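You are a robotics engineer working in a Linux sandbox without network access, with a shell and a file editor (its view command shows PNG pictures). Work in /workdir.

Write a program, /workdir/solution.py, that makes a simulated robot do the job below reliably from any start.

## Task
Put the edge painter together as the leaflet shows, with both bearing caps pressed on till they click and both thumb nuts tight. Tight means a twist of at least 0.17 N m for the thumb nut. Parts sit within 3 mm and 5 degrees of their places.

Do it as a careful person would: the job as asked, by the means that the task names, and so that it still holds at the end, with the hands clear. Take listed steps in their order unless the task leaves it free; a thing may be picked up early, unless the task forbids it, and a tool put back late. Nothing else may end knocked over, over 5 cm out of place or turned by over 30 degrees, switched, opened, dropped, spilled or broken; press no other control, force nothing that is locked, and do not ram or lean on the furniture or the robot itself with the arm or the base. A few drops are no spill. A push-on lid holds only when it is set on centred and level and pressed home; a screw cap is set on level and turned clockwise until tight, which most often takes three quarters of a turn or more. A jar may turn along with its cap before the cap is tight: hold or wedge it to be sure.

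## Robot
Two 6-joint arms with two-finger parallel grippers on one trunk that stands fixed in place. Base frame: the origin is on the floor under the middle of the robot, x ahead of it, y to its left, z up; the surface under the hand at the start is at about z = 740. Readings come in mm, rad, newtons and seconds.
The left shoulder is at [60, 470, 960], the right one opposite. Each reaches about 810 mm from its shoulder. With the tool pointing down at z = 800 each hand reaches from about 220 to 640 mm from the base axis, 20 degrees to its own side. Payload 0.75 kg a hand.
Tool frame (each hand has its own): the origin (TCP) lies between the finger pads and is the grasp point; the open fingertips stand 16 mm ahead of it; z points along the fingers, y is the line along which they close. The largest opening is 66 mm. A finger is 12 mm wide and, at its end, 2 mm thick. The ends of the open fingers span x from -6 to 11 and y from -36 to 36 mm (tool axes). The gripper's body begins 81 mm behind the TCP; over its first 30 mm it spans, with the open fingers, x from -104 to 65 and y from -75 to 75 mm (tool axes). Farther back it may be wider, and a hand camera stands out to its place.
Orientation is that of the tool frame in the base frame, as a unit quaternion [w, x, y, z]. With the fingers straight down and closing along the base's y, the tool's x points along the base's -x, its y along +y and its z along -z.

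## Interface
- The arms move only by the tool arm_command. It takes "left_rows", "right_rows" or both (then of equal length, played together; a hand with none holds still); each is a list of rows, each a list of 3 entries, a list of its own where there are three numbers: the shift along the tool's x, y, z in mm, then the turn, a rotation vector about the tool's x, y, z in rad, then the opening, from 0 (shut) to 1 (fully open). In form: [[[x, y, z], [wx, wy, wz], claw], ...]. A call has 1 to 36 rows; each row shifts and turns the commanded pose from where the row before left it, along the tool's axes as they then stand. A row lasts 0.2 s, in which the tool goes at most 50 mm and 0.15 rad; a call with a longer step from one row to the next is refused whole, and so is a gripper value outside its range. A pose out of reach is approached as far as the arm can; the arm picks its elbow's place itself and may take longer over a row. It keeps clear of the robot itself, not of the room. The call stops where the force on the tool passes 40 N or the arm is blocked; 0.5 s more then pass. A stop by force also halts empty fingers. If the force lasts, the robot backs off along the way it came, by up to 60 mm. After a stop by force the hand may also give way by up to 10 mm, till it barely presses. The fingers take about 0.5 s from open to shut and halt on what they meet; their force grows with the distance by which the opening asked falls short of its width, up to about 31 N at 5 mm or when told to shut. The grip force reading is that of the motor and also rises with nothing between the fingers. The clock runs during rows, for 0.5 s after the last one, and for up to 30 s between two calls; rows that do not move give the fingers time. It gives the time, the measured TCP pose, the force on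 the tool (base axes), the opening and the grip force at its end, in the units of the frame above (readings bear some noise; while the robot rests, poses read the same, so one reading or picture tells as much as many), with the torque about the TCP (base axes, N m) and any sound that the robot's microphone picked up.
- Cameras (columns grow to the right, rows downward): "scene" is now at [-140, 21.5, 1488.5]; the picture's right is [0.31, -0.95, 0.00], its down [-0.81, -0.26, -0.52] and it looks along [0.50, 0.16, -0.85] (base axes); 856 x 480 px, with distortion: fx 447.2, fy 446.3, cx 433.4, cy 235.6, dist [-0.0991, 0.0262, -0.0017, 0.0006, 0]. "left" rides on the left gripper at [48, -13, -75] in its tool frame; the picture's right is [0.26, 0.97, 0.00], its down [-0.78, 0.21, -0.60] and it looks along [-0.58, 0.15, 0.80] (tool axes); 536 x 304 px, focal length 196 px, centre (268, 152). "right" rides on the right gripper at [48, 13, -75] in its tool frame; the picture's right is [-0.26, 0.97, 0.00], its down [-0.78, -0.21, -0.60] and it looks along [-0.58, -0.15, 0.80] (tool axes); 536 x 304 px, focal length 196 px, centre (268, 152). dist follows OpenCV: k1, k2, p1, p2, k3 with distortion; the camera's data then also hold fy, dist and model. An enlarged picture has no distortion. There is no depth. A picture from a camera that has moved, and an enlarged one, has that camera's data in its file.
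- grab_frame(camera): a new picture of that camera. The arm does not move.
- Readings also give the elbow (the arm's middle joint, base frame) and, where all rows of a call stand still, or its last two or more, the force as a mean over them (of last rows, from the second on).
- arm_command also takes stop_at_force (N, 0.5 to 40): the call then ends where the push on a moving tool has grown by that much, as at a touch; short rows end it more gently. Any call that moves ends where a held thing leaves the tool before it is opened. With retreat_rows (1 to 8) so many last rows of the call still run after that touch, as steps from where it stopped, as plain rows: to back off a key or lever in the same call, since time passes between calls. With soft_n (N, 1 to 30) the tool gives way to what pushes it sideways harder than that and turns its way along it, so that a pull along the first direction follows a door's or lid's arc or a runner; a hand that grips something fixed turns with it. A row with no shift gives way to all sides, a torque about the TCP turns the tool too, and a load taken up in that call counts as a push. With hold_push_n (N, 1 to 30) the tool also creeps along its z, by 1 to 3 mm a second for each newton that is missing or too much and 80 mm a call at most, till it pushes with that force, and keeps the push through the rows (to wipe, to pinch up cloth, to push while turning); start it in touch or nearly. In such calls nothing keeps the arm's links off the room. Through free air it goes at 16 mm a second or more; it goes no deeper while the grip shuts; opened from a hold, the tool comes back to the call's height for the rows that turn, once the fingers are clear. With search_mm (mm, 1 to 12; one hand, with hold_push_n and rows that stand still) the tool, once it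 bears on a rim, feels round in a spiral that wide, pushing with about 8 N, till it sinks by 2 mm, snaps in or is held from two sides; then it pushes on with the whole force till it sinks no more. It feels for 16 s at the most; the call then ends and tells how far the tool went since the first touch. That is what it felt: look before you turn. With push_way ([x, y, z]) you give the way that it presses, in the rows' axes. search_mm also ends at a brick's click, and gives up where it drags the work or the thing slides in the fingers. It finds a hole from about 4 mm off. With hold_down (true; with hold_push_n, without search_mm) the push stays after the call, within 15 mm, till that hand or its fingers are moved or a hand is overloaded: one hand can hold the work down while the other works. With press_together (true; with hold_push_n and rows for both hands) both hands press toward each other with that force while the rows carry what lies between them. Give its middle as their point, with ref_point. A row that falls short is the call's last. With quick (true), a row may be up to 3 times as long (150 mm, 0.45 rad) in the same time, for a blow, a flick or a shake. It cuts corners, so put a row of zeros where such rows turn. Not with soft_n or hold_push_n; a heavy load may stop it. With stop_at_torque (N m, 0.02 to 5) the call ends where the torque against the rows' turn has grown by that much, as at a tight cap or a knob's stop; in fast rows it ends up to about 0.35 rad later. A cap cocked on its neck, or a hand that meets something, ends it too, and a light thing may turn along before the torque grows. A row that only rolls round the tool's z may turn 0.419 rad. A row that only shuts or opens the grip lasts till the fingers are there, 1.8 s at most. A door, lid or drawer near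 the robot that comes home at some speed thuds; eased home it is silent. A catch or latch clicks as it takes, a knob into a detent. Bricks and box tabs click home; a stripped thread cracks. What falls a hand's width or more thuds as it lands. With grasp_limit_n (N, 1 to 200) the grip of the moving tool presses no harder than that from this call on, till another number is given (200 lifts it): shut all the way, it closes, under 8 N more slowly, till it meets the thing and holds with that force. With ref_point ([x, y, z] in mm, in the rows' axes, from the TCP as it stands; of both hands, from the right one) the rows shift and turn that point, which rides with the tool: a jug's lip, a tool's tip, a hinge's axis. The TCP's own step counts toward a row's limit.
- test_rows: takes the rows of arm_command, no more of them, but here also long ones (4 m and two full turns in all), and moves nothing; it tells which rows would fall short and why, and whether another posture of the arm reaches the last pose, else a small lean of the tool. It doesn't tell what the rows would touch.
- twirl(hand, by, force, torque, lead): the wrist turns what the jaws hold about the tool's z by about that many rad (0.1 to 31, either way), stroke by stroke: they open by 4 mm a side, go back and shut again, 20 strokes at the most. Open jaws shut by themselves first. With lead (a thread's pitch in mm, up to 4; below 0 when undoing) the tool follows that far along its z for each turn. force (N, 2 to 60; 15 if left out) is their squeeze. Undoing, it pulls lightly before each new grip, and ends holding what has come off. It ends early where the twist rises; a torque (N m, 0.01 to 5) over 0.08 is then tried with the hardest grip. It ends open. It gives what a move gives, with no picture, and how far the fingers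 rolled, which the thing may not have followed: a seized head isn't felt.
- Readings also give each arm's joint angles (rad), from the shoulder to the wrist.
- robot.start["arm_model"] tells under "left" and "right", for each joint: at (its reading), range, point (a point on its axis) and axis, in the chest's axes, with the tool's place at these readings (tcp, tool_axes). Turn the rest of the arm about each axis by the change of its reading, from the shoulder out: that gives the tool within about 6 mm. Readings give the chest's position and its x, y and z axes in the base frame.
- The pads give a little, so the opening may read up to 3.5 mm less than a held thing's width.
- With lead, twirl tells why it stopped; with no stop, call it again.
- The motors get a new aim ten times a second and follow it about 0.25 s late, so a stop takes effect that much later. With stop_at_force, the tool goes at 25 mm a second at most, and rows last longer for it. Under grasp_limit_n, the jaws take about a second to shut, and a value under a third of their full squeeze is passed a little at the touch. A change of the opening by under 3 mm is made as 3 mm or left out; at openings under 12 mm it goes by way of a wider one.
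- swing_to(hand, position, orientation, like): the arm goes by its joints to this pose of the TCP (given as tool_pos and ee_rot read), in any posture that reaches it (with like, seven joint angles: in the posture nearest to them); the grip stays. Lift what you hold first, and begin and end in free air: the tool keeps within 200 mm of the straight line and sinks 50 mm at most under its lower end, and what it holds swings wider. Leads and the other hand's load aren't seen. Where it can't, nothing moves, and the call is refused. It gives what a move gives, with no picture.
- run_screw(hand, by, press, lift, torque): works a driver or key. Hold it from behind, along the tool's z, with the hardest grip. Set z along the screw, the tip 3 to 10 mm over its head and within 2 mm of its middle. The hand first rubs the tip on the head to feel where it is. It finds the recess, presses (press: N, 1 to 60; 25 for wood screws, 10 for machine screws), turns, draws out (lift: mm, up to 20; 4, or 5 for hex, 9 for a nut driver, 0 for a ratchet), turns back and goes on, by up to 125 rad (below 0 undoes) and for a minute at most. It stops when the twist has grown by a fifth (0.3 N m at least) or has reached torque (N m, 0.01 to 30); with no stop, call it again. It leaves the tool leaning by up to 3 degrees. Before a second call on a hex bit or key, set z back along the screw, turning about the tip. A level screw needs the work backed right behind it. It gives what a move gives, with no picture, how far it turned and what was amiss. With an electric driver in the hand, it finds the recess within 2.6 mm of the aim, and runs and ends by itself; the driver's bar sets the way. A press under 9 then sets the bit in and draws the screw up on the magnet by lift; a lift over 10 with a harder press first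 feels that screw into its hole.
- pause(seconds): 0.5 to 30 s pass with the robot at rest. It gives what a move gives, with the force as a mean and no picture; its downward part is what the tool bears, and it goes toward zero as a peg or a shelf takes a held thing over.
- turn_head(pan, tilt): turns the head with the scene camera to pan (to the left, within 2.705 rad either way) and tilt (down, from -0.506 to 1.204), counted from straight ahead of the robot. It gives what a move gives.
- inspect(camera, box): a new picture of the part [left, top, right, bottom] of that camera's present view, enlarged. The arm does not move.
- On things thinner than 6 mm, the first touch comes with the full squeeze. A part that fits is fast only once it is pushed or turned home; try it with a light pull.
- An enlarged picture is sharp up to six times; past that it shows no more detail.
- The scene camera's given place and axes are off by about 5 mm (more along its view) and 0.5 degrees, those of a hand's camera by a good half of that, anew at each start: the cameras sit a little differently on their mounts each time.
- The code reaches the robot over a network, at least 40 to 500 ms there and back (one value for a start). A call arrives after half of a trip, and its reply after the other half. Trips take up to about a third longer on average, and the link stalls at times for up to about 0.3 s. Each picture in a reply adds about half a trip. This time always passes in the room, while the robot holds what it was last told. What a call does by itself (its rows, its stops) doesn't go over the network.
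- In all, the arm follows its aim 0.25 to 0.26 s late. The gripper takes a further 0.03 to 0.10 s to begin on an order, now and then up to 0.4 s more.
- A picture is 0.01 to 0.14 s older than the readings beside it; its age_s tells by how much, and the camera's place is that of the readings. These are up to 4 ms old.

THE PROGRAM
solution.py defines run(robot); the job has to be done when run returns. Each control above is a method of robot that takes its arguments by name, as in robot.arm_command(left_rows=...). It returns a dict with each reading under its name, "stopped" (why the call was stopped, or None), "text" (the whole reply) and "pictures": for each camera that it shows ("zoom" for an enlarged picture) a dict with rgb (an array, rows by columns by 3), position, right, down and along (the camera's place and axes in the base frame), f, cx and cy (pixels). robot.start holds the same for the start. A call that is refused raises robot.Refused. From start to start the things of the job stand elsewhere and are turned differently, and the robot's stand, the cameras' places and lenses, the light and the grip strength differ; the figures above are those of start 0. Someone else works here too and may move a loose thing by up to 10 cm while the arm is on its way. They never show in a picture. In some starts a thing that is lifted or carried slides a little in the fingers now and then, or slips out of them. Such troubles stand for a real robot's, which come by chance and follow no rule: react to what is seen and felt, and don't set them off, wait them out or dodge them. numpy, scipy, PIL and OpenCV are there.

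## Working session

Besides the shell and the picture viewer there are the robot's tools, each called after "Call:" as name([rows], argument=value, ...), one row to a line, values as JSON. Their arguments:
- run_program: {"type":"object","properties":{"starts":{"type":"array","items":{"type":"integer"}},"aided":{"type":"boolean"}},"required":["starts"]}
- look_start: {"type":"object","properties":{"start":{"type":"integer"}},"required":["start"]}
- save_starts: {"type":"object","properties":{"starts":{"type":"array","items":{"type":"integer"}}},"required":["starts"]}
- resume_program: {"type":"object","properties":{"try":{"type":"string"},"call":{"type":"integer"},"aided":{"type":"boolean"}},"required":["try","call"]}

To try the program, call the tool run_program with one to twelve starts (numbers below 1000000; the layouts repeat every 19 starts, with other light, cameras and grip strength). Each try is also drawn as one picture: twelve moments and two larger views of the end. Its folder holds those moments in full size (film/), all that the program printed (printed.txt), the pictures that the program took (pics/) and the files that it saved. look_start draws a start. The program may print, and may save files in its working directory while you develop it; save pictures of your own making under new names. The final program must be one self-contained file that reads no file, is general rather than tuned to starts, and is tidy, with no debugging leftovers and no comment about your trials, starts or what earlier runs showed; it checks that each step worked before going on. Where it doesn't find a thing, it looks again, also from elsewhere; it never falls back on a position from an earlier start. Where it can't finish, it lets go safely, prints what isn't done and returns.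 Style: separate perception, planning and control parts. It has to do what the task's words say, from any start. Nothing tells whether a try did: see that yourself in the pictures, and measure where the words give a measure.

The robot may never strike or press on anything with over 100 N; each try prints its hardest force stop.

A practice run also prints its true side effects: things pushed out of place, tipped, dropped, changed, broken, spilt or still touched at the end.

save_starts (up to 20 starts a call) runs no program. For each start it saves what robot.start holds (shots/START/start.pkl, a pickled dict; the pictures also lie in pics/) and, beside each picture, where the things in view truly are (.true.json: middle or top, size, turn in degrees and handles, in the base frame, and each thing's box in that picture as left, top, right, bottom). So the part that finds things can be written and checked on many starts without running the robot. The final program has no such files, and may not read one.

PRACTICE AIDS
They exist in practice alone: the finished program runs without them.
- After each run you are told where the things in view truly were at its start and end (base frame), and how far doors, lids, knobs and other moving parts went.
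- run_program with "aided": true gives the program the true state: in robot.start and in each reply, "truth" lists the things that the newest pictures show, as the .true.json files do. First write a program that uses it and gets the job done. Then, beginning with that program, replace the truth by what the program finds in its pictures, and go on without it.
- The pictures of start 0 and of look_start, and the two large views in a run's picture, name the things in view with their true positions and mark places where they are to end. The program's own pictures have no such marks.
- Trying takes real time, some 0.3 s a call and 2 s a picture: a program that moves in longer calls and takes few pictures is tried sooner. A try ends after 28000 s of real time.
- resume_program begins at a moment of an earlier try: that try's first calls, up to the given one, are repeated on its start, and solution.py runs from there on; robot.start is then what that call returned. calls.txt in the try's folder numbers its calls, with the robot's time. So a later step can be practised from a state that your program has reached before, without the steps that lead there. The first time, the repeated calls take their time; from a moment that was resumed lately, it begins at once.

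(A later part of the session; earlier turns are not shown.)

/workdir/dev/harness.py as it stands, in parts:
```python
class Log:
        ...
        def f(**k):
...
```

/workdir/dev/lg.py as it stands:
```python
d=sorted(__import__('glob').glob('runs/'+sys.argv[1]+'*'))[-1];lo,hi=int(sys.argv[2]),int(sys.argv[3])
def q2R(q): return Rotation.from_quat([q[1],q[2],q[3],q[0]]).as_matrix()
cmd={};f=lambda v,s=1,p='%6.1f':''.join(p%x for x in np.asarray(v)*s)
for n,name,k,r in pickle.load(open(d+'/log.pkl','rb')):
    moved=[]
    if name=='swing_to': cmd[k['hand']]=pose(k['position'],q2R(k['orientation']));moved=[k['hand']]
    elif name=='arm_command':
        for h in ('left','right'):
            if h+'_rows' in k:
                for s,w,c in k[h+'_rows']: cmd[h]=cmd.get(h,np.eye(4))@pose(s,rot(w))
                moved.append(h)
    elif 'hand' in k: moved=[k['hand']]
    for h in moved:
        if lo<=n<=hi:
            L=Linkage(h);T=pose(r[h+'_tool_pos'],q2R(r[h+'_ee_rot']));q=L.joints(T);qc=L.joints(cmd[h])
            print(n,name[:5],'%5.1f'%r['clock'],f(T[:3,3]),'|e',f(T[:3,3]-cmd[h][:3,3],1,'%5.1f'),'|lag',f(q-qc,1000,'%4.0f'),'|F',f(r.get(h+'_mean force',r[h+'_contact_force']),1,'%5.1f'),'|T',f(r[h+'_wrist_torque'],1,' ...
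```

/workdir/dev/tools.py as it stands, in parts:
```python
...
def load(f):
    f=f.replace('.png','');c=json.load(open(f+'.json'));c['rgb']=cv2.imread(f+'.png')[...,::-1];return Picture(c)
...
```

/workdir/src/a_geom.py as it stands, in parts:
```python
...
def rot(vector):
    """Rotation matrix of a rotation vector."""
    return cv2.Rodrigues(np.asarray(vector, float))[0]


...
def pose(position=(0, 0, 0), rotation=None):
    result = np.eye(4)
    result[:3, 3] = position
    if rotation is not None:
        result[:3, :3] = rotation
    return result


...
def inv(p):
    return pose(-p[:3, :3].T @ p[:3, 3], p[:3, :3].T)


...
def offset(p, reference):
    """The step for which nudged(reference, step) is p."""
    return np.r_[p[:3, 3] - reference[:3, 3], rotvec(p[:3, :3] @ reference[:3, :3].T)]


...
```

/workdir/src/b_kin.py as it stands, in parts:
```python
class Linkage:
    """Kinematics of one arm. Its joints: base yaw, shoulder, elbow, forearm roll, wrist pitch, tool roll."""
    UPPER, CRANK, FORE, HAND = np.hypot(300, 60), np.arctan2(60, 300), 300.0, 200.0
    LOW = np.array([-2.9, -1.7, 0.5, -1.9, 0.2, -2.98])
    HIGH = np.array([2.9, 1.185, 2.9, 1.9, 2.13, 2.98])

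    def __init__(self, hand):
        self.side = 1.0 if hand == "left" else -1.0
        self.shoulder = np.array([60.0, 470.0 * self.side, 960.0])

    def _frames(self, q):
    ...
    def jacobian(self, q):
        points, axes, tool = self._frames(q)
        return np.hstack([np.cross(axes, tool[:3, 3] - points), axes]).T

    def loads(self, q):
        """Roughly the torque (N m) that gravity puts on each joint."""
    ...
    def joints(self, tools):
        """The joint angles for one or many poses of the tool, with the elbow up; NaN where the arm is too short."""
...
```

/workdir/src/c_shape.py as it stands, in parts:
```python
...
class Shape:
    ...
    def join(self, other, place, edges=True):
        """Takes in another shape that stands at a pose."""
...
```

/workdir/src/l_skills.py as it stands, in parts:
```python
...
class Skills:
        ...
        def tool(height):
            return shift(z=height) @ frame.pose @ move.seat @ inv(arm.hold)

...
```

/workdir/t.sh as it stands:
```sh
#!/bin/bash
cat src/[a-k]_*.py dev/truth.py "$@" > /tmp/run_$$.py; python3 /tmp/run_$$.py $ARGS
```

```bash
cd /workdir && ls runs | tail -8 && d=$(ls -d runs/020*) && grep -vE " look |guess" $d/notes.txt | cut -c1-170 | sed -n 1,150p
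```

```text
014_start1
015_start1
016_start1
017_start1
018_start1
019_start1
020_start9
021_start9
5 mat [486.35  25.63] 0.65
5 found frame [521.17  26.03 739.99] [-0.  0.  1.]
5 found cradle [551.41 172.9  740.  ] [ 0. -0.  1.]
5 found roller [551.41 172.89 764.  ] [ 0. -0.  1.]
5 found deck [ 482.57 -163.63  739.99] [ 0. -0.  1.]
5 found trough [601.95  83.62 740.01] [-0. -0.  1.]
5 found wiper [622.55 -82.44 740.01] [ 0. -0.  1.]
5 found thumb nut [417.93  78.62 746.99] [0. 0. 1.]
5 found thumb nut [345.76   3.69 746.98] [ 0. -0.  1.]
5 found bearing cap [ 327.71 -195.45  744.98] [ 0.  1. -0.]
5 found bearing cap [ 334.76 -102.87  744.98] [-0.  1.  0.]
10 mount left 0.81 [-2.8 2.4 4.0 | 0.2 0.4 0.3]
13 mount left 0.81 [-2.5 2.3 3.9 | 0.1 0.2 0.2]
20 mount left 0.81 [-2.6 2.3 3.8 | 0.1 0.3 0.3]
23 mount left 0.82 [-2.5 2.3 3.8 | 0.1 0.2 0.3]
38 mount right 0.83 [0.8 1.7 -0.5 | -0.5 0.3 -0.2]
41 mount right 0.82 [1.1 1.9 -0.6 | -0.5 0.1 -0.1]
47 mount right 0.80 [1.0 1.8 -0.7 | -0.5 0.2 -0.1]
50 mount right 0.82 [1.1 1.8 -0.7 | -0.5 0.2 -0.1]
59 MOVE thumb nut left w22 lean 0>0 skew 0 [418.  79.] -> [510. 236.] 
71 at grip thumb nut [-1.1 1.0 -1.4 | 0.5 0.4 0.1]
74 hold thumb nut [0.8 0.1 -0.5 | 0.0 -2.4 -0.0] 0.81 246
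79 hold thumb nut [0.0 0.1 -0.1 | 0.3 -0.6 -0.1] 0.80 250
84 release [-0.7 0.0 0.7 | 0.1 0.1 0.1]
89 put down [-1.4 0.6 0.0 | 0.0 0.0 0.3]
89 MOVE frame left w57 lean 30>30 skew 0 [522.  26.] -> [387. 101.] 
98 at grip frame [-1.8 1.5 -4.7 | 0.4 0.4 0.0]
105 dragged [8.9 -2.7 -0.5 | 0.1 -0.3 1.1]
109 MOVE trough left w56 lean 37>37 skew 0 [602.  84.] -> [395.  98.] seat
119 at grip trough [-0.7 1.2 -2.7 | 0.1 0.5 0.5]
122 hold trough [-0.1 0.1 0.4 | 0.5 0.6 -0.0] 0.77 506
127 hold trough [-0.1 0.2 -0.1 | -0.3 -0.6 0.1] 0.78 506
130 hold trough [0.1 -0.1 -0.0 | 0.1 0.0 -0.0] 0.79 510
134 lined up 0.53
138 down trough [0.4 -1.5 32.9 | 0.1 0.0 0.0]
142 hold trough [0.3 0.0 -0.6 | -0.2 2.5 -0.1] 0.80 516
144 lined up 0.45
148 down trough [0.8 -1.6 32.7 | 0.6 0.1 0.1]
152 hold trough [0.5 0.0 -0.4 | -0.0 3.0 -0.1] 0.80 514
154 lined up 0.49
156 entered [-0.6 1.8 -0.4 | -0.2 0.4 0.5]
158 down trough [0.3 -0.5 1.7 | -0.2 -0.1 0.5]
163 seated trough [-0.3 0.1 0.2 | -0.1 -0.3 0.1] 0.79 396
167 MOVE wiper right w29 lean 30>30 skew 0 [623. -83.] -> [ 552. -144.] 
178 at grip wiper [-2.5 -1.1 -4.4 | -0.0 0.4 0.3]
181 hold wiper [1.9 -0.1 0.0 | -0.3 -1.7 0.0] 0.86 148
187 hold wiper [-1.0 0.0 1.6 | -0.0 -2.5 -0.5] 0.86 148
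192 release [1.3 -1.4 -0.1 | -0.2 -0.3 -0.0]
197 put down [0.9 -2.8 -0.2 | 0.2 -0.0 -0.7]
197 MOVE wiper right w17 lean 22>22 skew 0 [ 553. -147.] -> [407.  74.] seat
209 at grip wiper [-2.1 -1.7 -4.3 | -0.6 0.8 -0.1]
212 hold wiper [1.2 -0.2 0.2 | 0.5 -0.9 -0.5] 0.85 146
217 hold wiper [1.6 -0.1 -0.7 | 0.9 2.6 1.6] 0.83 140
220 hold wiper [0.7 -0.4 0.5 | 0.5 3.0 0.5] 0.85 146
222 lined up 0.41
226 down wiper [0.8 1.5 9.2 | 0.8 -0.6 0.2]
230 hold wiper [0.1 -0.1 0.1 | 0.4 -0.2 0.4] 0.84 146
233 lined up 0.51
237 down wiper [1.5 1.9 8.8 | 1.3 0.0 0.0]
241 hold wiper [0.1 -0.2 0.0 | 0.4 0.4 0.1] 0.84 148
249 lined up 0.69
253 down wiper [0.7 2.4 8.9 | 0.9 0.2 0.1]
257 hold wiper [-0.6 0.0 0.1 | 0.2 -1.2 -0.1] 0.84 142
261 lined up 0.33
265 down wiper [1.3 1.5 9.1 | 0.4 0.8 0.1]
269 hold wiper [0.3 -0.1 -0.1 | 0.2 0.6 0.2] 0.84 146
270 lined up 0.43
274 down wiper [0.6 0.6 9.9 | 0.7 -0.4 0.2]
274 TROUBLE the wiper does not go into its place
281 MOVE wiper right w17 lean 15>14 skew 0 [ 553. -147.] -> [407.  74.] seat
285 hold wiper [0.6 0.1 4.3 | 0.4 3.1 0.6] 0.81 116
288 hold wiper [0.1 -0.1 0.3 | 0.1 0.3 -0.0] 0.81 112
299 lined up 0.77
303 entered [-0.1 1.4 2.0 | 0.7 -1.1 0.3]
306 down wiper [1.0 2.2 7.7 | 0.9 -0.7 0.1]
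309 hold wiper [-0.3 0.0 -0.5 | 0.2 0.4 0.1] 0.75 110
315 lined up 0.37
319 down wiper [0.7 1.9 8.7 | 0.6 -1.0 0.1]
323 hold wiper [0.3 -0.2 2.4 | -0.1 -0.2 0.6] 0.79 114
331 lined up 0.44
335 entered [0.1 1.7 2.5 | 0.1 -0.0 0.0]
338 down wiper [-0.7 1.5 7.6 | 0.3 -0.1 -0.2]
342 hold wiper [-0.1 -0.0 0.4 | 0.3 0.3 -0.3] 0.79 114
344 lined up 0.33
348 down wiper [0.3 1.7 6.5 | 0.8 -0.6 0.1]
352 hold wiper [-0.0 -0.1 0.1 | 0.1 -0.0 -0.1] 0.79 114
361 lined up 0.21
365 down wiper [-1.0 1.4 6.8 | 0.0 -0.1 0.1]
365 TROUBLE the wiper does not go into its place
371 MOVE wiper right w17 lean 15>15 skew 0 [ 553. -147.] -> [ 413. -185.] 
374 hold wiper [-0.2 -0.0 -0.4 | 0.1 -0.4 -0.1] 0.81 114
380 release [0.9 2.0 3.7 | 0.5 -0.3 0.0]
385 put down [-4.0 -2.4 -0.0 | -0.0 -0.0 2.0]
385 MOVE wiper right w17 lean 22>22 skew 0 [ 409. -187.] -> [407.  74.] seat
392 sought wiper [-0.2 6.4 -0.1 | 0.0 -0.0 0.3] 0.83 168
396 at grip wiper [-0.0 0.7 0.2 | -0.2 -0.8 -0.3]
399 hold wiper [1.3 -0.2 0.5 | -0.1 -1.6 -0.3] 0.86 110
405 hold wiper [-0.6 0.1 3.1 | 0.3 -0.4 0.5] 0.82 100
408 hold wiper [-0.0 -0.2 0.2 | -0.1 0.2 -0.3] 0.82 100
408 lined up 0.34
412 down wiper [0.2 1.5 9.7 | 0.5 -0.4 0.6]
416 hold wiper [0.1 0.0 -0.2 | 0.5 0.0 -0.3] 0.82 100
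419 lined up 0.32
423 down wiper [0.6 0.8 10.1 | 0.1 -0.4 0.0]
427 hold wiper [-0.2 -0.0 0.1 | -0.0 -0.1 -0.1] 0.83 100
429 lined up 0.44
433 down wiper [-0.2 1.6 9.7 | 0.0 0.0 0.4]
437 hold wiper [-0.1 -0.0 -0.0 | 0.0 -0.2 -0.0] 0.82 100
440 lined up 0.27
442 entered [0.7 -0.2 -1.5 | -0.0 0.2 0.1]
444 down wiper [0.9 0.8 -0.1 | 0.2 -0.1 -0.0]
449 seated wiper [0.3 1.9 1.6 | 4.5 -2.3 0.4] 0.84 160
452 seated wiper [0.1 0.1 -0.0 | -0.5 -0.8 -0.3] 0.83 306
456 MOVE roller left w24 lean 7>0 skew 0 [550. 173.] -> [395.  98.] seat
466 at grip roller [-1.2 -0.3 -1.6 | 0.2 0.4 -0.0]
469 hold roller [-0.3 -0.2 0.7 | -1.0 1.1 2.9] 0.70 162
474 hold roller [1.0 0.2 0.5 | 1.2 0.3 -2.4] 0.73 176
477 hold roller [0.0 0.1 0.2 | -0.2 2.7 -0.2] 0.80 176
483 lined up 0.49
485 entered [-0.6 0.7 -1.5 | 1.7 0.9 -0.3]
488 down roller [-0.6 1.3 1.5 | 0.3 0.4 -0.3]
493 seated roller [0.9 0.5 1.3 | 1.0 6.1 -0.3] 0.81 256
500 rest bearing cap 0.81 [-0.  1. -0.]
500 holes [14.5  14.27 14.15 14.3 ] 0.62 1.02
503 holes [12.44 12.43 18.26 17.65] 0.53 0.70
503 MOVE bearing cap right w30 lean 52>37 skew 0 [ 328. -196.] -> [416. 109.] seat
514 at grip bearing cap [0.2 -0.5 -1.2 | -0.3 0.3 0.6]
517 hold bearing cap [0.3 -0.2 1.8 | 0.3 -0.4 -0.1] 0.86 194
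522 hold bearing cap [1.3 0.0 0.0 | -0.1 -0.4 0.2] 0.83 196
525 hold bearing cap [0.1 -0.1 -0.5 | 0.1 -0.2 -0.0] 0.82 196
527 lined up 0.44
531 entered [1.2 0.5 1.7 | 0.5 0.5 0.8]
534 down bearing cap [1.3 1.1 2.4 | 0.3 -0.4 0.2]
535 EXTRA arm_command None {'heard': 'snap'}
535 pressed 18 -0.94 snap
540 seated bearing cap [0.0 -0.2 -0.1 | -0.6 0.2 0.6] 0.83 276
547 rest bearing cap 0.82 [-0.  1. -0.]
547 holes [15.62 15.29 15.62 15.03] 0.55 1.04
550 holes [ 5.75  6.31 16.07 16.35] 0.56 0.39
550 MOVE bearing cap right w30 lean 37>52 skew 0 [ 335. -103.] -> [352. -65.] 
559 at grip bearing cap [0.4 -0.9 -0.1 | -0.8 -0.2 0.3]
562 hold bearing cap [1.5 -0.1 0.0 | -1.0 0.4 -0.1] 0.82 212
566 hold bearing cap [-0.3 -0.1 0.6 | -0.3 -0.2 -0.1] 0.80 210
569 release [-1.3 -0.9 -0.9 | -0.1 -0.0 0.5]
574 put down [-3.6 -2.0 -0.2 | -0.0 -0.0 -0.8]
574 MOVE bearing cap left w30 lean 15>14 skew 0 [348. -67.] -> [374.  89.] seat
586 at grip bearing cap [0.8 0.4 0.4 | 0.2 0.3 0.0]
589 hold bearing cap [-1.0 -0.0 0.8 | -0.1 0.2 0.3] 0.87 192
594 hold bearing cap [2.1 0.2 -0.4 | 0.1 -0.1 -0.0] 0.86 200
597 hold bearing cap [0.0 0.0 -0.0 | 0.0 -0.1 0.0] 0.86 200
```

```bash
cd /workdir && ARGS="020 195 260" ./t.sh dev/lg.py
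```

```text
195 arm_c 258.9  562.7-192.1 788.2 |e  -7.6 -1.4-28.9 |lag    2  50   3   2  -7   2 |F   5.4  1.2 -2.1 |T   0.04 -0.06 -0.08 |g 34.2 
198 arm_c 267.3  536.7-183.2 852.3 |e  -4.3 -3.6-27.4 |lag   -3  49   1   4   5   4 |F   5.0  2.8 -0.3 |T  -0.04  0.14  0.02 |g 29.3 
199 arm_c 274.6  532.1-160.0 807.2 |e  -0.9 -1.9 -1.9 |lag   -3   3  -1   8   8 -10 |F   1.0  0.4  0.7 |T  -0.03  0.11 -0.01 |g 29.3 
202 arm_c 276.6  552.7-159.3 766.4 |e  -7.2 -4.1 -7.5 |lag    2   2  19  -0   9   2 |F  -4.0 -2.9  0.0 |T  -0.10  0.07 -0.01 |g 29.3 
205 arm_c 277.6  553.9-156.8 767.0 |e  -5.0 -3.1-14.5 |lag    2  25  -2  -2  10   7 |F   1.3  1.1  0.6 |T  -0.02  0.03 -0.02 |g 29.3 
206 arm_c 278.4  552.3-158.8 766.5 |e  -7.9 -4.6-21.8 |lag    1  32   8   5   1  -4 |F  -0.5 -0.6 -1.2 |T   0.05 -0.04 -0.02 |g 29.3 
207 arm_c 279.4  552.7-157.9 766.5 |e  -3.5 -1.8 -7.1 |lag    0   8   7   5  -0  -4 |F  -1.4 -2.0  0.5 |T   0.05 -0.09  0.03 |g 29.3 
208 arm_c 280.5  551.9-159.4 762.9 |e  -2.3 -1.8 -3.0 |lag   -0  -0  10  -1  -3  -1 |F   0.2 -0.2  0.7 |T  -0.07  0.06 -0.04 |g 29.3 
209 arm_c 281.5  549.5-161.1 757.3 |e  -4.3 -3.3 -7.4 |lag   -0   7  10   2   2  -3 |F  -4.2 -2.4  0.3 |T   0.02 -0.10  0.01 |g 29.3 
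210 arm_c 282.7  549.8-161.3 757.3 |e  -4.0 -3.5 -7.4 |lag   -1   7  11  -1   0  -2 |F  -2.0 -1.6  1.2 |T  -0.01  0.01 -0.03 |g 16.0 
213 arm_c 283.8  549.1-161.3 757.4 |e  -6.4 -4.0-26.4 |lag    0  47  -4   4  -1  -5 |F   3.3  2.6 -0.4 |T   0.07 -0.13  0.04 |g 16.0 
214 arm_c 285.1  548.9-160.9 792.2 |e  -9.6 -6.2-34.4 |lag    0  54   7   5   4  -1 |F  -0.2 -1.1 -1.1 |T   0.07 -0.07  0.04 |g 16.0 
215 arm_c 288.5  405.2  58.8 811.6 |e  -1.1 -1.6 -4.5 |lag   -1   2  10   6  -5  -5 |F   1.0  0.7  0.8 |T  -0.07  0.06  0.00 |g 16.0 
218 arm_c 290.1  404.6  60.5 793.3 |e  -3.5 -3.3 -9.2 |lag    2   6  16  -1  -3  -1 |F  -3.0 -6.2  0.8 |T   0.09 -0.07  0.01 |g 16.0 
221 arm_c 291.6  407.6  64.4 819.5 |e  -3.8 -4.7-20.7 |lag    2  29   6  -3   5   5 |F   0.3  1.6 -0.7 |T  -0.07  0.03  0.00 |g 16.0 
222 arm_c 292.3  408.0  65.4 819.7 |e  -4.5 -6.8-29.4 |lag   -0  36  19   3  -3  -1 |F  -0.5  0.0 -0.5 |T   0.04 -0.03  0.02 |g 16.0 
223 arm_c 293.1  408.0  65.7 819.7 |e  -2.2 -2.9 -9.6 |lag   -0  11   5   4   4  -2 |F  -3.7 -5.2  0.4 |T   0.07 -0.02  0.01 |g 16.0 
224 arm_c 295.4  405.1  60.3 791.7 |e  -1.0 -1.2 -2.4 |lag    0  -1  10  -0  -4   2 |F  -0.5 -1.6  3.7 |T  -0.04  0.07 -0.01 |g 16.0 
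225 arm_c 296.4  405.2  60.3 791.6 |e  -0.4 -0.4  0.9 |lag    0  -6   9   0  -4   2 |F  -2.7 -3.4  5.9 |T   0.08  0.03  0.03 |g 16.0 
226 arm_c 297.4  405.6  60.5 791.1 |e   0.4  0.5  3.8 |lag   -0 -12  13  -1 -10   2 |F  -1.6 -2.1  7.0 |T   0.10 -0.03  0.01 |g 16.0 
227 arm_c 298.1  405.9  61.0 791.3 |e  -2.5 -4.1-11.9 |lag   -0  15   7   2   3  -1 |F   0.8  0.7  4.2 |T  -0.06  0.05 -0.03 |g 16.0 
228 arm_c 299.1  405.6  59.9 793.5 |e  -2.2 -4.5-11.3 |lag   -0   6  23  -2  -9   6 |F  -2.7 -5.2 -0.3 |T   0.06 -0.06  0.03 |g 16.0 
231 arm_c 300.3  405.7  61.8 793.6 |e  -4.4 -5.2-24.2 |lag    1  36   3   2   3   3 |F   3.2  4.0  1.1 |T  -0.07 -0.03 -0.04 |g 16.0 
232 arm_c 301.1  405.5  59.7 791.6 |e  -3.4 -4.4-21.8 |lag   -1  31   6   6  -5  -0 |F   2.2  5.6  1.9 |T   0.00  0.03  0.02 |g 16.0 
233 arm_c 301.8  405.4  59.4 791.8 |e  -2.4 -3.5-14.4 |lag    0  21   4   1  -1  -1 |F   0.3  0.4  2.0 |T   0.16 -0.08 -0.02 |g 16.0 
234 arm_c 302.6  405.3  59.7 792.0 |e  -2.5 -3.1 -9.1 |lag    0  12   4   3   6  -3 |F  -3.0 -4.5  1.0 |T   0.06 -0.05  0.01 |g 16.0 
235 arm_c 303.8  405.4  60.2 791.5 |e  -1.4 -0.9 -2.0 |lag    1  -2   9   1  -3  -3 |F  -0.3 -0.3  3.7 |T  -0.09  0.05 -0.04 |g 16.0 
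236 arm_c 304.7  405.6  60.2 791.3 |e  -0.8 -0.1  1.4 |lag   -0  -6   7   3  -1   1 |F  -2.7 -3.4  6.7 |T   0.03  0.04  0.00 |g 16.0 
237 arm_c 305.7  406.3  60.8 790.9 |e   0.4  1.3  4.5 |lag   -0 -10   7   2  -7   0 |F  -0.3  1.9  9.9 |T  -0.08  0.13 -0.03 |g 16.0 
238 arm_c 306.4  407.1  61.9 795.3 |e  -1.9 -3.6 -9.1 |lag   -1  13   1   5   9  -3 |F  -4.0 -6.7  0.7 |T   0.05 -0.08  0.00 |g 16.0 
239 arm_c 307.4  407.5  59.9 796.4 |e  -0.2 -4.5 -9.8 |lag   -4   7  16   4  -6  -3 |F  -3.7 -6.3  0.3 |T   0.12 -0.04  0.03 |g 16.0 
242 arm_c 308.6  405.9  61.3 795.1 |e  -2.2 -7.3-24.9 |lag   -4  35   7   5   2  -2 |F   3.0  6.0 -0.8 |T  -0.07  0.04 -0.02 |g 16.0 
243 arm_c 309.4  405.1  61.3 794.1 |e  -2.8 -5.5-25.8 |lag    0  36  11  -3 -10   7 |F   0.9  2.3 -1.2 |T   0.08 -0.08  0.02 |g 16.0 
244 arm_c 310.1  405.1  60.9 798.3 |e  -3.4 -5.8-21.3 |lag   -0  24  18   1  -7   8 |F  -0.9 -2.3 -0.7 |T   0.06 -0.01  0.02 |g 16.0 
245 arm_c 310.9  405.4  61.2 799.8 |e  -4.4 -8.2-27.6 |lag   -1  32  22   2  -3   2 |F  -1.6 -2.7  0.5 |T  -0.02  0.01  0.00 |g 16.0 
246 arm_c 311.7  405.7  63.5 802.8 |e  -3.8 -5.1-19.0 |lag    0  23  12   4   1  -7 |F  -2.8 -4.5 -0.6 |T  -0.01 -0.07  0.00 |g 16.0 
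247 arm_c 312.4  406.8  62.3 802.3 |e  -2.7 -5.2-23.6 |lag   -1  37   0   3   2  -1 |F   2.2  6.0  0.5 |T  -0.04  0.02 -0.01 |g 16.0 
248 arm_c 313.3  405.2  63.0 802.0 |e  -3.1 -4.7-17.8 |lag   -0  21  12   3  -2  -1 |F  -0.7 -0.5  0.6 |T  -0.04  0.02  0.00 |g 16.0 
249 arm_c 314.1  405.6  62.8 802.3 |e  -4.4 -5.8-25.6 |lag   -1  33  12   8  -3  -3 |F  -2.1 -3.6 -0.8 |T   0.07 -0.02  0.01 |g 16.0 
250 arm_c 314.8  405.2  62.6 800.5 |e  -2.2 -3.2-10.8 |lag   -0  13   7   2   0   2 |F  -4.4 -7.2 -0.4 |T   0.06 -0.02 -0.01 |g 16.0 
251 arm_c 316.4  405.1  61.3 791.3 |e   0.0 -0.5 -1.5 |lag   -1   1   3   0  -2   1 |F   1.1  2.9  7.6 |T  -0.12  0.13 -0.03 |g 16.0 
252 arm_c 317.4  405.4  61.6 791.1 |e   0.8  0.6  1.8 |lag   -1  -2  -3   1   0  -0 |F   0.5  2.6  9.7 |T  -0.07  0.12 -0.05 |g 16.0 
253 arm_c 318.3  405.5  61.6 791.1 |e   1.4  1.4  5.4 |lag   -1  -5  -8  -1   4   0 |F  -3.3 -5.1  8.9 |T   0.09 -0.04  0.04 |g 16.0 
254 arm_c 319.1  405.3  61.2 791.7 |e  -3.7 -7.3-32.1 |lag   -2  49   3   5   0  -6 |F  -1.4 -1.1 -1.9 |T   0.08 -0.06  0.01 |g 16.0 
255 arm_c 320.1  406.2  60.3 794.5 |e  -2.6 -7.0-35.9 |lag   -5  56   0  11  -6 -10 |F   2.7  4.6 -2.8 |T   0.10 -0.08  0.01 |g 16.0 
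258 arm_c 321.4  406.7  60.9 792.4 |e  -3.7 -4.8-20.7 |lag   -0  33  -3   6   7  -1 |F   1.3  1.3  0.7 |T  -0.03  0.05 -0.04 |g 16.0 
259 arm_c 322.1  406.9  60.5 792.1 |e  -2.3 -4.5-22.2 |lag   -0  35  -0  -1  -2   1 |F   3.1  5.2 -0.1 |T   0.11 -0.04  0.00 |g 16.0 
260 arm_c 322.9  406.3  60.6 791.1 |e  -2.1 -2.3-14.6 |lag    1  24  -1   2  -3  -4 |F  -0.7  0.9  3.0 |T   0.11 -0.07  0.04 |g 16.0 
```

```bash
cd /workdir && cat > dev/lq.py <<'E'
d=sorted(__import__('glob').glob('runs/'+sys.argv[1]+'*'))[-1];lo,hi=int(sys.argv[2]),int(sys.argv[3])
def q2R(q): return Rotation.from_quat([q[1],q[2],q[3],q[0]]).as_matrix()
cmd={};f=lambda v,s=1,p='%6.1f':''.join(p%x for x in np.asarray(v)*s);last={}
for n,name,k,r in pickle.load(open(d+'/log.pkl','rb')):
    moved=[];rows=0
    if name=='swing_to': cmd[k['hand']]=pose(k['position'],q2R(k['orientation']));moved=[k['hand']]
    elif name=='arm_command':
        for h in ('left','right'):
            if h+'_rows' in k:
                for s,w,c in k[h+'_rows']: cmd[h]=cmd.get(h,np.eye(4))@pose(s,rot(w))
                moved.append(h);rows=len(k[h+'_rows'])
    elif 'hand' in k: moved=[k['hand']]
    for h in moved:
        L=Linkage(h);T=pose(r[h+'_tool_pos'],q2R(r[h+'_ee_rot']));q=L.joints(T);qc=L.joints(cmd[h])
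        if lo<=n<=hi and h in last:
            print(n,'%2d'%rows,'z%6.1f'%T[2,3],'|dc',f(qc-last[h][1],1000,'%5.0f'),'|dq',f(q-last[h][0],1000,'%6.1f'),'|lag',f(q-qc,1000,'%4.0f'),'|rd',f(np.delete(r[h+'_joint angles'],2)-q,1000,'%3.0f'))
        last[h]=q,qc
E
ARGS="020 197 260" ./t.sh dev/lq.py
```

```text
198 36 z 852.3 |dc   181 -192   23 -565   44-1895 |dq  175.0-193.4  20.4-563.0  54.7-1893.3 |lag   -3  49   1   4   5   4 |rd   1  3 -0 -2 -1 -0
199 34 z 807.2 |dc   170   93  103 -495 -234-1843 |dq  170.4  47.6 101.6-491.4-230.4-1856.5 |lag   -3   3  -1   8   8 -10 |rd   0  2 -3  1 -1 -1
202  5 z 766.4 |dc   -25  126 -108  -12  -48   -2 |dq  -20.0 125.4 -88.2 -19.8 -47.6   9.6 |lag    2   2  19  -0   9   2 |rd  -1  2 -4  1  1 -1
205  1 z 767.0 |dc    -0  -22   16   13  -10  -17 |dq   -0.9   1.2  -4.1  11.3  -8.4 -11.6 |lag    2  25  -2  -2  10   7 |rd  -0  3 -2 -3  1  1
206  1 z 766.5 |dc     2   -7  -11   -9   24    8 |dq    0.4   0.1  -0.8  -1.6  14.8  -2.7 |lag    1  32   8   5   1  -4 |rd  -1  2 -2 -2 -2 -1
207  1 z 766.5 |dc     0   25   -1    5   -0   -3 |dq   -0.3   1.2  -2.5   4.3  -1.9  -3.0 |lag    0   8   7   5  -0  -4 |rd  -0  1  1 -2 -4  0
208  3 z 762.9 |dc     0   13    0   -0    0    0 |dq   -0.2   5.0   3.3  -5.9  -2.4   2.9 |lag   -0  -0  10  -1  -3  -1 |rd  -0  1 -3 -1  1  1
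209  2 z 757.3 |dc     0    2    0   -0   -0    0 |dq   -0.2   8.8   0.4   3.0   5.0  -1.9 |lag   -0   7  10   2   2  -3 |rd   0  3 -3 -1 -0  1
210  2 z 757.3 |dc     0    0    0    0    0    0 |dq   -0.2  -0.3   1.1  -2.4  -2.1   1.8 |lag   -1   7  11  -1   0  -2 |rd   0  4 -4 -2  2  1
213  1 z 757.4 |dc    -2  -42   15    5    4   -7 |dq   -1.2  -0.9  -0.1   9.7   2.8 -10.1 |lag    0  47  -4   4  -1  -5 |rd   0  3 -4 -3  2  2
214  4 z 792.2 |dc    -0  -71  -17   24   65  -34 |dq    0.0 -64.2  -6.1  25.2  70.4 -30.3 |lag    0  54   7   5   4  -1 |rd   0  3 -2 -2 -2 -0
215 14 z 811.6 |dc   423  211 -381   45  191 -100 |dq  421.1 158.6-377.8  45.5 181.4-103.9 |lag   -1   2  10   6  -5  -5 |rd  -1  2 -6 -0  3 -1
218  3 z 793.3 |dc    -5   65  -91   28   51  -55 |dq   -1.3  69.6 -84.6  21.0  53.7 -51.1 |lag    2   6  16  -1  -3  -1 |rd   1  3 -3 -0  0  1
221  1 z 819.5 |dc    -7  -26  -77   33   82  -36 |dq   -7.2  -2.5 -87.4  31.9  89.7 -30.5 |lag    2  29   6  -3   5   5 |rd  -1  3 -7 -1  1 -2
222  1 z 819.7 |dc     2   -6  -13   -3    3   -3 |dq   -0.5   0.3  -0.6   2.3  -5.2  -9.6 |lag   -0  36  19   3  -3  -1 |rd  -1  3 -4 -1  1 -1
223  1 z 819.7 |dc    -1   26    9    2   -5    1 |dq   -0.6   1.9  -4.1   3.2   2.2   0.4 |lag   -0  11   5   4   4  -2 |rd   0  1 -0 -2 -3 -2
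224  9 z 791.7 |dc     0   55    0   -0   -0    0 |dq    0.6  42.4   4.6  -4.1  -7.8   3.5 |lag    0  -1  10  -0  -4   2 |rd  -1  2 -3  0 -0 -3
225  2 z 791.6 |dc     0    5   -0    0    0   -0 |dq   -0.1   0.5  -0.6   0.0   0.1  -0.2 |lag    0  -6   9   0  -4   2 |rd  -0  2 -2  0 -1 -3
226  2 z 791.1 |dc     0    5    0   -0   -0    0 |dq   -0.4  -0.5   3.2  -0.6  -5.8   0.1 |lag   -0 -12  13  -1 -10   2 |rd  -0  5 -4  0  0 -3
227  1 z 791.3 |dc    -1  -23   -2    1   -9    1 |dq   -1.0   3.5  -8.1   3.9   4.3  -2.6 |lag   -0  15   7   2   3  -1 |rd  -0  3 -2 -1 -2 -0
228  2 z 793.5 |dc    -1    9  -26    6   31   -6 |dq   -0.4   0.4  -9.7   1.3  17.9   1.2 |lag   -0   6  23  -2  -9   6 |rd   0  3 -2 -0 -1 -2
231  1 z 793.6 |dc    -1  -27   16   -0  -17   -7 |dq    0.3   2.7  -5.2   3.5  -4.4  -9.4 |lag    1  36   3   2   3   3 |rd   0 -0  3 -1 -4 -1
232  1 z 791.6 |dc     1    1   11   -6    2    5 |dq   -1.1  -4.3  14.8  -1.6  -6.0   1.3 |lag   -1  31   6   6  -5  -0 |rd  -1  4 -4 -0  0 -2
233  1 z 791.8 |dc    -1    8    6    5   -6    1 |dq   -0.1  -2.3   3.9  -0.1  -1.6   0.2 |lag    0  21   4   1  -1  -1 |rd  -1  2 -3  0 -1 -3
234  1 z 792.0 |dc    -0   11   -6   -0   -2    0 |dq   -0.1   2.6  -6.3   2.0   4.9  -1.4 |lag    0  12   4   3   6  -3 |rd  -1 -0  1 -1 -3 -1
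235  3 z 791.5 |dc     0   12    0    0    0   -0 |dq    0.7  -1.5   5.6  -2.3  -8.3   0.1 |lag    1  -2   9   1  -3  -3 |rd  -1  3 -3  1  0 -1
236  2 z 791.3 |dc    -0    6    0    0    0    0 |dq   -1.0   1.4  -2.4   2.7   1.2   4.3 |lag   -0  -6   7   3  -1   1 |rd  -0  2 -2 -2 -1  0
237  2 z 790.9 |dc     0    6    0   -0    0    0 |dq   -0.1   1.2  -0.3  -1.7  -5.1  -1.0 |lag   -0 -10   7   2  -7   0 |rd  -0  3 -2 -1 -1  1
238  1 z 795.3 |dc     1  -24   -8   -2   -4    3 |dq   -0.1  -0.5 -13.5   0.6  11.1  -0.5 |lag   -1  13   1   5   9  -3 |rd  -0  3 -3 -1  0 -0
239  2 z 796.4 |dc     5    7  -22  -12   31    1 |dq    1.8   1.6  -7.3 -12.5  16.6   1.8 |lag   -4   7  16   4  -6  -3 |rd   0  3 -3  0  1  0
242  1 z 795.1 |dc     1  -26    9    6  -12   -1 |dq    1.2   2.0  -0.1   7.1  -3.7  -0.5 |lag   -4  35   7   5   2  -2 |rd  -0  3 -3 -2  1  1
243  1 z 794.1 |dc    -3   -0   -2    9   10   -8 |dq    0.7   0.3   2.5   1.3  -1.3   0.6 |lag    0  36  11  -3 -10   7 |rd  -1  2 -3 -1 -1 -0
244  1 z 798.3 |dc     1   13  -25   -4   20   -2 |dq    0.2   1.2 -17.6   0.1  23.4  -1.3 |lag   -0  24  18   1  -7   8 |rd  -1  1  1 -1 -4 -1
245  1 z 799.8 |dc     0  -11   -1    0   -6   -1 |dq   -0.4  -3.6   2.5   0.6  -2.4  -6.8 |lag   -1  32  22   2  -3   2 |rd  -1  3 -5  0  3 -3
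246  1 z 802.8 |dc    -0    9    0    1   -2   10 |dq    0.7   0.4 -10.0   2.7   1.3   1.4 |lag    0  23  12   4   1  -7 |rd  -1  2 -4  1 -1 -0
247  1 z 802.3 |dc     1  -12   11   -5    1   -6 |dq   -0.7   1.2  -0.4  -5.8   2.2   0.4 |lag   -1  37   0   3   2  -1 |rd  -1  1 -1 -1 -1 -1
248  1 z 802.0 |dc    -1   14   -9    9    2    0 |dq    0.2  -1.5   3.0   8.8  -1.8   0.3 |lag   -0  21  12   3  -2  -1 |rd  -1  3 -4 -0  1 -1
249  1 z 802.3 |dc     0  -14    3   -7   -2    0 |dq   -0.4  -2.0   3.4  -1.4  -2.8  -1.6 |lag   -1  33  12   8  -3  -3 |rd  -0  5 -8 -1  4  1
250  1 z 800.5 |dc    -0   24    3    6   -3   -2 |dq    0.5   3.5  -1.4  -0.3   0.9   2.6 |lag   -0  13   7   2   0   2 |rd  -1  1 -1 -1 -1 -2
251  5 z 791.3 |dc     0   29    0    0   -0    0 |dq   -0.6  17.1  -4.3  -1.2  -2.9  -1.0 |lag   -1   1   3   0  -2   1 |rd  -0  2 -2 -1 -1 -1
252  2 z 791.1 |dc     0    6    0   -0   -0    0 |dq   -0.2   3.2  -5.8   0.2   2.5  -0.7 |lag   -1  -2  -3   1   0  -0 |rd  -0  2 -2 -1 -2 -0
253  2 z 791.1 |dc     0    6    0    0    0   -0 |dq    0.3   2.4  -4.9  -1.3   4.0   0.1 |lag   -1  -5  -8  -1   4   0 |rd  -0  3 -3  0  1 -1
254  1 z 791.7 |dc     2  -54  -12   -5    9    5 |dq   -0.1  -0.3  -1.9   0.4   4.9  -0.8 |lag   -2  49   3   5   0  -6 |rd  -0  4 -3 -2 -1  0
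255  2 z 794.5 |dc     3  -13    5  -12   10    5 |dq   -0.2  -5.6   2.3  -5.8   3.7   0.9 |lag   -5  56   0  11  -6 -10 |rd  -0  2 -4 -1  1 -1
258  1 z 792.4 |dc    -5   24    9    4  -26   -9 |dq   -0.3   0.7   6.5  -0.7 -12.9  -0.2 |lag   -0  33  -3   6   7  -1 |rd   0  1 -2 -3 -3 -0
259  1 z 792.1 |dc     0   -3    1    4    7   -0 |dq    0.3  -1.0   3.4  -3.3  -2.0   1.7 |lag   -0  35  -0  -1  -2   1 |rd  -0  2 -3 -1  1 -1
260  1 z 791.1 |dc     0   12    4   -3   -2    9 |dq    1.1   0.1   3.3  -0.8  -3.0   3.8 |lag    1  24  -1   2  -3  -4 |rd  -1  2 -4  2  2 -1
```

```bash
cd /workdir && cat > dev/lr.py <<'E'
d=sorted(__import__('glob').glob('runs/'+sys.argv[1]+'*'))[-1];lo,hi=int(sys.argv[2]),int(sys.argv[3])
def q2R(q): return Rotation.from_quat([q[1],q[2],q[3],q[0]]).as_matrix()
f=lambda v,s=1,p='%6.1f':''.join(p%x for x in np.asarray(v)*s)
h=sys.argv[4];L=Linkage(h);log=pickle.load(open(d+'/log.pkl','rb'));M=None
for n,name,k,r in log:
    if not lo<=n<=hi: continue
    if h+'_tool_pos' in r:
        T=pose(r[h+'_tool_pos'],q2R(r[h+'_ee_rot']));J=np.delete(r[h+'_joint angles'],2)
        e=offset(L.tool(J),T)
        print(n,name[:5],r[h+'_tool_pos'],r[h+'_ee_rot'],r[h+'_joint angles'],'|FK-T',f(e[:3]),f(e[3:],1000))
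    elif name=='grab_frame' and h in r['pictures']:
        p=r['pictures'][h];C=pose(p['position'],np.column_stack([p['right'],p['down'],p['along']]))
        m=inv(T)@C
        if M is None: M=m;print(p)
        e=offset(C@inv(M),T);print(n,'   cam-T',f(e[:3]),f(e[3:],1000))
E
ARGS="020 222 245 right" ./t.sh dev/lr.py
```

```text
222 arm_c [408.0, 65.4, 819.7] [-0.043, 0.962, 0.22, 0.153] [1.045, 1.038, 0.0, 0.705, -0.183, 1.129, -2.491] |FK-T    0.8   0.1  -0.2   -0.3  -1.7   0.5
223 arm_c [408.0, 65.7, 819.7] [-0.044, 0.963, 0.219, 0.152] [1.045, 1.038, 0.0, 0.705, -0.18, 1.127, -2.491] |FK-T    0.5   0.4  -0.2    1.2  -2.9   2.3
224 arm_c [405.1, 60.3, 791.7] [-0.029, 0.965, 0.221, 0.14] [1.045, 1.082, 0.0, 0.707, -0.182, 1.122, -2.489] |FK-T    0.5   0.2  -0.5    0.3  -0.4   2.3
225 arm_c [405.2, 60.3, 791.6] [-0.029, 0.965, 0.221, 0.14] [1.045, 1.082, 0.0, 0.707, -0.182, 1.122, -2.489] |FK-T    0.4   0.2  -0.4    0.3  -0.4   2.3
226 arm_c [405.6, 60.5, 791.1] [-0.03, 0.964, 0.221, 0.141] [1.045, 1.084, 0.0, 0.709, -0.183, 1.117, -2.489] |FK-T    0.1   0.1  -1.6   -1.8   0.2   2.7
227 arm_c [405.9, 61.0, 791.3] [-0.031, 0.965, 0.221, 0.14] [1.044, 1.086, 0.0, 0.703, -0.18, 1.119, -2.489] |FK-T    0.3   0.2  -1.3   -0.0  -1.0   0.8
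228 arm_c [405.6, 59.9, 793.5] [-0.028, 0.966, 0.219, 0.137] [1.044, 1.086, 0.0, 0.693, -0.178, 1.138, -2.489] |FK-T   -0.0   0.3  -1.0   -0.3  -0.4   2.0
{'position': array([433.3,  59.1, 879.1]), 'right': array([ 0.19, -0.98, -0.07]), 'down': array([-0.91, -0.21,  0.36]), 'along': array([-0.36, -0.01, -0.93]), 'f': 195.6, 'cx': 268.0, 'cy': 152.0, 'age_s': 0.036}
229    cam-T   -0.0   0.0   0.0   -0.0  -0.0   0.0
231 arm_c [405.7, 61.8, 793.6] [-0.031, 0.964, 0.223, 0.138] [1.044, 1.086, 0.0, 0.693, -0.175, 1.131, -2.498] |FK-T   -0.0  -0.1  -0.8   -0.2  -0.8   1.9
232 arm_c [405.5, 59.7, 791.6] [-0.029, 0.965, 0.223, 0.137] [1.042, 1.086, 0.0, 0.7, -0.176, 1.129, -2.498] |FK-T    0.7   0.0  -1.1   -0.7  -0.3   1.4
233 arm_c [405.4, 59.4, 791.8] [-0.029, 0.965, 0.223, 0.137] [1.042, 1.082, 0.0, 0.705, -0.176, 1.126, -2.498] |FK-T    0.7   0.3  -0.3    1.1  -1.2   1.9
234 arm_c [405.3, 59.7, 792.0] [-0.029, 0.965, 0.223, 0.136] [1.042, 1.082, 0.0, 0.703, -0.175, 1.129, -2.498] |FK-T    0.7   0.0  -0.0    1.1  -1.9   1.1
235 arm_c [405.4, 60.2, 791.5] [-0.03, 0.964, 0.224, 0.138] [1.042, 1.084, 0.0, 0.705, -0.175, 1.124, -2.498] |FK-T    0.6  -0.3  -1.2   -0.6   1.5  -0.6
236 arm_c [405.6, 60.2, 791.3] [-0.031, 0.965, 0.221, 0.137] [1.042, 1.084, 0.0, 0.703, -0.176, 1.124, -2.492] |FK-T    0.8   0.0  -0.3   -0.1  -2.5  -0.2
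237 arm_c [406.3, 60.8, 790.9] [-0.032, 0.965, 0.222, 0.139] [1.042, 1.086, 0.0, 0.703, -0.176, 1.119, -2.492] |FK-T    0.3  -0.0  -1.0   -0.0  -0.3  -1.5
238 arm_c [407.1, 61.9, 795.3] [-0.033, 0.965, 0.221, 0.14] [1.042, 1.086, 0.0, 0.689, -0.176, 1.131, -2.494] |FK-T    0.3  -0.1  -1.2   -1.5  -0.6   0.1
239 arm_c [407.5, 59.9, 796.4] [-0.025, 0.965, 0.222, 0.141] [1.044, 1.087, 0.0, 0.681, -0.187, 1.148, -2.492] |FK-T    0.1   0.3  -0.6    0.1   0.2  -0.2
240    cam-T    0.1  -0.1   0.1   -0.2   0.9  -1.2
242 arm_c [405.9, 61.3, 795.1] [-0.028, 0.965, 0.222, 0.139] [1.045, 1.089, 0.0, 0.681, -0.182, 1.145, -2.492] |FK-T    0.4  -0.1  -0.6   -1.4  -1.1  -0.6
243 arm_c [405.1, 61.3, 794.1] [-0.028, 0.965, 0.222, 0.138] [1.045, 1.089, 0.0, 0.684, -0.18, 1.141, -2.492] |FK-T    0.9   0.1  -0.5    0.9  -1.7  -0.4
244 arm_c [405.1, 60.9, 798.3] [-0.025, 0.965, 0.221, 0.136] [1.045, 1.089, 0.0, 0.67, -0.18, 1.162, -2.494] |FK-T    0.9  -0.2  -0.8    0.6  -1.8   0.5
245 arm_c [405.4, 61.2, 799.8] [-0.026, 0.964, 0.224, 0.137] [1.045, 1.087, 0.0, 0.667, -0.178, 1.166, -2.503] |FK-T    0.4  -0.1  -0.3   -1.4   0.2   1.6
```

```bash
cd /workdir && grep -l search_mm runs/*/calls.txt old/* dev/* 2>/dev/null | head; cat > dev/lf.py <<'E'
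import glob
def q2R(q): return Rotation.from_quat([q[1],q[2],q[3],q[0]]).as_matrix()
E=[];A=[];B=[]
for d in sorted(glob.glob('runs/0[12]*')):
    if not os.path.exists(d+'/log.pkl'): continue
    log=pickle.load(open(d+'/log.pkl','rb'))
    for n,name,k,r in log:
        for h in ('left','right'):
            if h+'_rows' in k and h+'_tool_pos' in r:
                L=Linkage(h);T=pose(r[h+'_tool_pos'],q2R(r[h+'_ee_rot']));J=np.delete(r[h+'_joint angles'],2)
                e=offset(T,L.tool(J));Jac=L.jacobian(J)
                E.append(np.r_[h=='left',e[:3],e[3:]*1000,np.linalg.solve(Jac,e)*1000])
E=np.array(E);print(len(E))
for s in (0,1):
    X=E[E[:,0]==s][:,1:];print(np.median(X,0),'\n',1.48*np.median(np.abs(X-np.median(X,0)),0))
E
./t.sh dev/lf.py
```

```text
3185
[-0.27 -0.21  0.5  -0.09  0.46 -0.76  0.07 -2.17  2.05  0.29  0.23  0.85] 
 [0.33 0.32 0.42 1.33 1.19 1.22 0.73 1.05 1.82 1.42 1.76 1.36]
[-0.25  0.34  0.46  0.53 -0.01  0.8   0.07 -1.86  1.47 -0.43  0.78  1.09] 
 [0.29 0.29 0.32 1.24 1.18 1.18 0.77 0.83 1.14 1.23 1.49 1.48]
```

```bash
cd /workdir && sed -i 's/np.hypot(300, 60), np.arctan2(60, 300)/np.hypot(300, 59.55), np.arctan2(59.55, 300)/' src/b_kin.py && cat > dev/lj.py <<'E'
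import glob
def q2R(q): return Rotation.from_quat([q[1],q[2],q[3],q[0]]).as_matrix()
def fused(L,r,h):
    T=pose(r[h+'_tool_pos'],q2R(r[h+'_ee_rot']));J=np.delete(r[h+'_joint angles'],2)
    W=np.diag([1/.15]*3+[1/.0011]*3)
    return J+np.linalg.lstsq(np.vstack([W@L.jacobian(J),np.eye(6)/.0006]),np.r_[W@offset(T,L.tool(J)),np.zeros(6)],rcond=None)[0]
def calls(d):
    cmd={};last={};log=pickle.load(open(d+'/log.pkl','rb'))
    for n,name,k,r in log:
        moved=[];rows=0;path={}
        if name=='swing_to': cmd[k['hand']]=pose(k['position'],q2R(k['orientation']));moved=[k['hand']]
        elif name=='arm_command':
            for h in ('left','right'):
                if h+'_rows' in k and h in cmd:
                    path[h]=[Linkage(h).joints(cmd[h])]
                    for s,w,c in k[h+'_rows']: cmd[h]=cmd[h]@pose(s,rot(w));path[h].append(Linkage(h).joints(cmd[h]))
                    moved.append(h);rows=len(k[h+'_rows'])
        for h in moved:
            L=Linkage(h);q=fused(L,r,h);qc=L.joints(cmd[h])
            if h in last and name=='arm_command' and not r['stopped']:
                yield dict(n=n,h=h,rows=rows,q=q,qc=qc,q0=last[h][0],qc0=last[h][1],path=np.array(path[h]),r=r,k=k,z=r[h+'_tool_pos'][2],load=L.loads(q),dt=r['clock']-last[h][2])
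            last[h]=q,qc,r['clock']
            if r['stopped']: cmd[h]=L.tool(q)
f=lambda v,s=1,p='%6.1f':''.join(p%x for x in np.asarray(v)*s)
E
cat > dev/t20.py <<'E'
d=sorted(glob.glob('runs/'+sys.argv[1]+'*'))[-1];k=0
for c in calls(d):
    dc=c['qc']-c['qc0']
    if dc[1]>0.001 and np.abs(np.delete(dc,1)).max()<0.0012 and c['z']<780:
        print(c['n'],c['h'][0],c['rows'],'z%6.1f load %.1f'%(c['z'],c['load'][1]),'lag0%5.1f dc%5.1f lag%5.1f'%(1e3*(c['q0']-c['qc0'])[1],1e3*dc[1],1e3*(c['q']-c['qc'])[1]),'|dq',f(c['q']-c['q0'],1e3))
E
ARGS=020 ./t.sh dev/lj.py dev/t20.py
```

```text
71 l 3 z 758.8 load 8.9 lag0 12.1 dc 13.8 lag  9.8 |dq    0.2  11.5   0.4  -0.2   0.4   0.1
82 l 3 z 758.2 load 8.5 lag0 10.7 dc 12.2 lag  0.4 |dq    0.1   1.8   1.4   2.0   2.0  -0.2
83 l 2 z 758.1 load 8.5 lag0  0.4 dc  3.9 lag -2.8 |dq    0.1   0.8  -0.5  -0.4   0.2   0.1
84 l 2 z 757.9 load 8.5 lag0 -2.8 dc  3.7 lag -5.9 |dq    0.0   0.6  -0.6   0.2   0.1   0.3
98 l 3 z 775.6 load 9.9 lag0 10.1 dc 12.5 lag 12.3 |dq   -0.1  14.7  -0.7  -3.4   5.4   3.5
119 l 4 z 762.6 load 10.1 lag0 14.3 dc 16.8 lag 12.3 |dq    0.1  14.8   4.2  -3.8  -0.3   4.2
177 r 3 z 765.7 load 10.0 lag0 11.5 dc 11.9 lag  1.5 |dq   -0.0   1.9   1.3   1.6  -3.8  -0.5
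178 r 2 z 759.7 load 10.0 lag0  1.5 dc  2.1 lag  6.7 |dq    0.1   7.3   0.1   1.4  10.9  -1.7
190 r 3 z 765.0 load 9.1 lag0  9.0 dc 15.5 lag  0.7 |dq    0.1   7.2   0.2  -3.5  -3.9   5.7
191 r 2 z 764.9 load 9.1 lag0  0.7 dc  2.0 lag -1.1 |dq    0.2   0.1   0.1   0.0  -0.0   0.0
192 r 2 z 764.9 load 9.1 lag0 -1.1 dc  1.8 lag -2.7 |dq   -0.3   0.2   0.1   1.7   0.2  -2.1
208 r 3 z 762.9 load 9.0 lag0  7.4 dc 13.3 lag  0.1 |dq    0.1   5.9   0.4  -5.3   1.6   3.6
209 r 2 z 757.3 load 9.0 lag0  0.1 dc  2.1 lag  7.6 |dq   -0.2   9.6  -0.1   3.0   4.4  -2.0
378 r 4 z 771.7 load 8.2 lag0  7.2 dc 20.2 lag-12.8 |dq   -0.2   0.2   0.3   0.2  -1.6  -1.6
379 r 2 z 771.2 load 8.2 lag0-12.8 dc  7.6 lag-19.3 |dq    1.3   1.1  -0.2  -2.1  -0.3   2.1
380 r 2 z 769.3 load 8.2 lag0-19.3 dc  7.6 lag-23.0 |dq    0.9   3.9  -0.3   1.9  -3.3  -2.4
396 r 3 z 765.6 load 7.0 lag0  7.0 dc 11.5 lag  3.3 |dq   -0.3   7.8  -1.1  -0.5   0.2  -1.3
514 r 3 z 761.0 load 8.5 lag0  7.1 dc 16.3 lag  4.4 |dq    0.1  13.6  -0.5  -1.9  -0.3  -0.2
559 r 2 z 759.2 load 7.0 lag0  8.7 dc  8.6 lag  3.6 |dq    0.1   3.5  -0.0  -8.4  -0.1   9.4
569 r 3 z 767.3 load 8.4 lag0 11.9 dc 14.7 lag  5.8 |dq    0.2   8.6  -0.3  -2.2  -0.1   1.6
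584 l 3 z 762.9 load 9.7 lag0 13.7 dc 10.9 lag  7.7 |dq    0.3   4.9   0.3   3.1   3.4   0.3
585 l 2 z 762.5 load 9.7 lag0  7.7 dc  1.6 lag  7.2 |dq   -0.1   1.1  -0.2  -0.0  -1.7  -0.0
586 l 2 z 762.2 load 9.7 lag0  7.2 dc  1.1 lag  6.5 |dq   -0.4   0.4   0.0  -1.5  -0.4  -0.5
623 r 3 z 766.1 load 8.7 lag0 10.9 dc 12.6 lag  6.0 |dq   -0.4   7.6   0.0   1.9   1.7  -0.0
634 r 3 z 766.5 load 6.7 lag0  9.4 dc 15.3 lag  1.5 |dq    0.4   7.4   0.6  -0.0  -1.5   0.1
635 r 2 z 766.2 load 6.7 lag0  1.5 dc  2.8 lag -0.1 |dq    0.1   1.2  -0.5  -0.1  -0.2   0.8
636 r 2 z 766.2 load 6.7 lag0 -0.1 dc  2.1 lag -2.2 |dq   -0.0   0.0  -0.5  -0.0   1.5  -0.0
652 l 3 z 768.8 load 10.0 lag0  7.4 dc  9.5 lag  4.4 |dq   -0.2   6.5  -0.3   2.0   4.0  -0.3
690 l 3 z 759.5 load 8.6 lag0  9.5 dc 15.3 lag  5.7 |dq   -0.0  11.6  -0.4   2.0   0.6  -0.3
```

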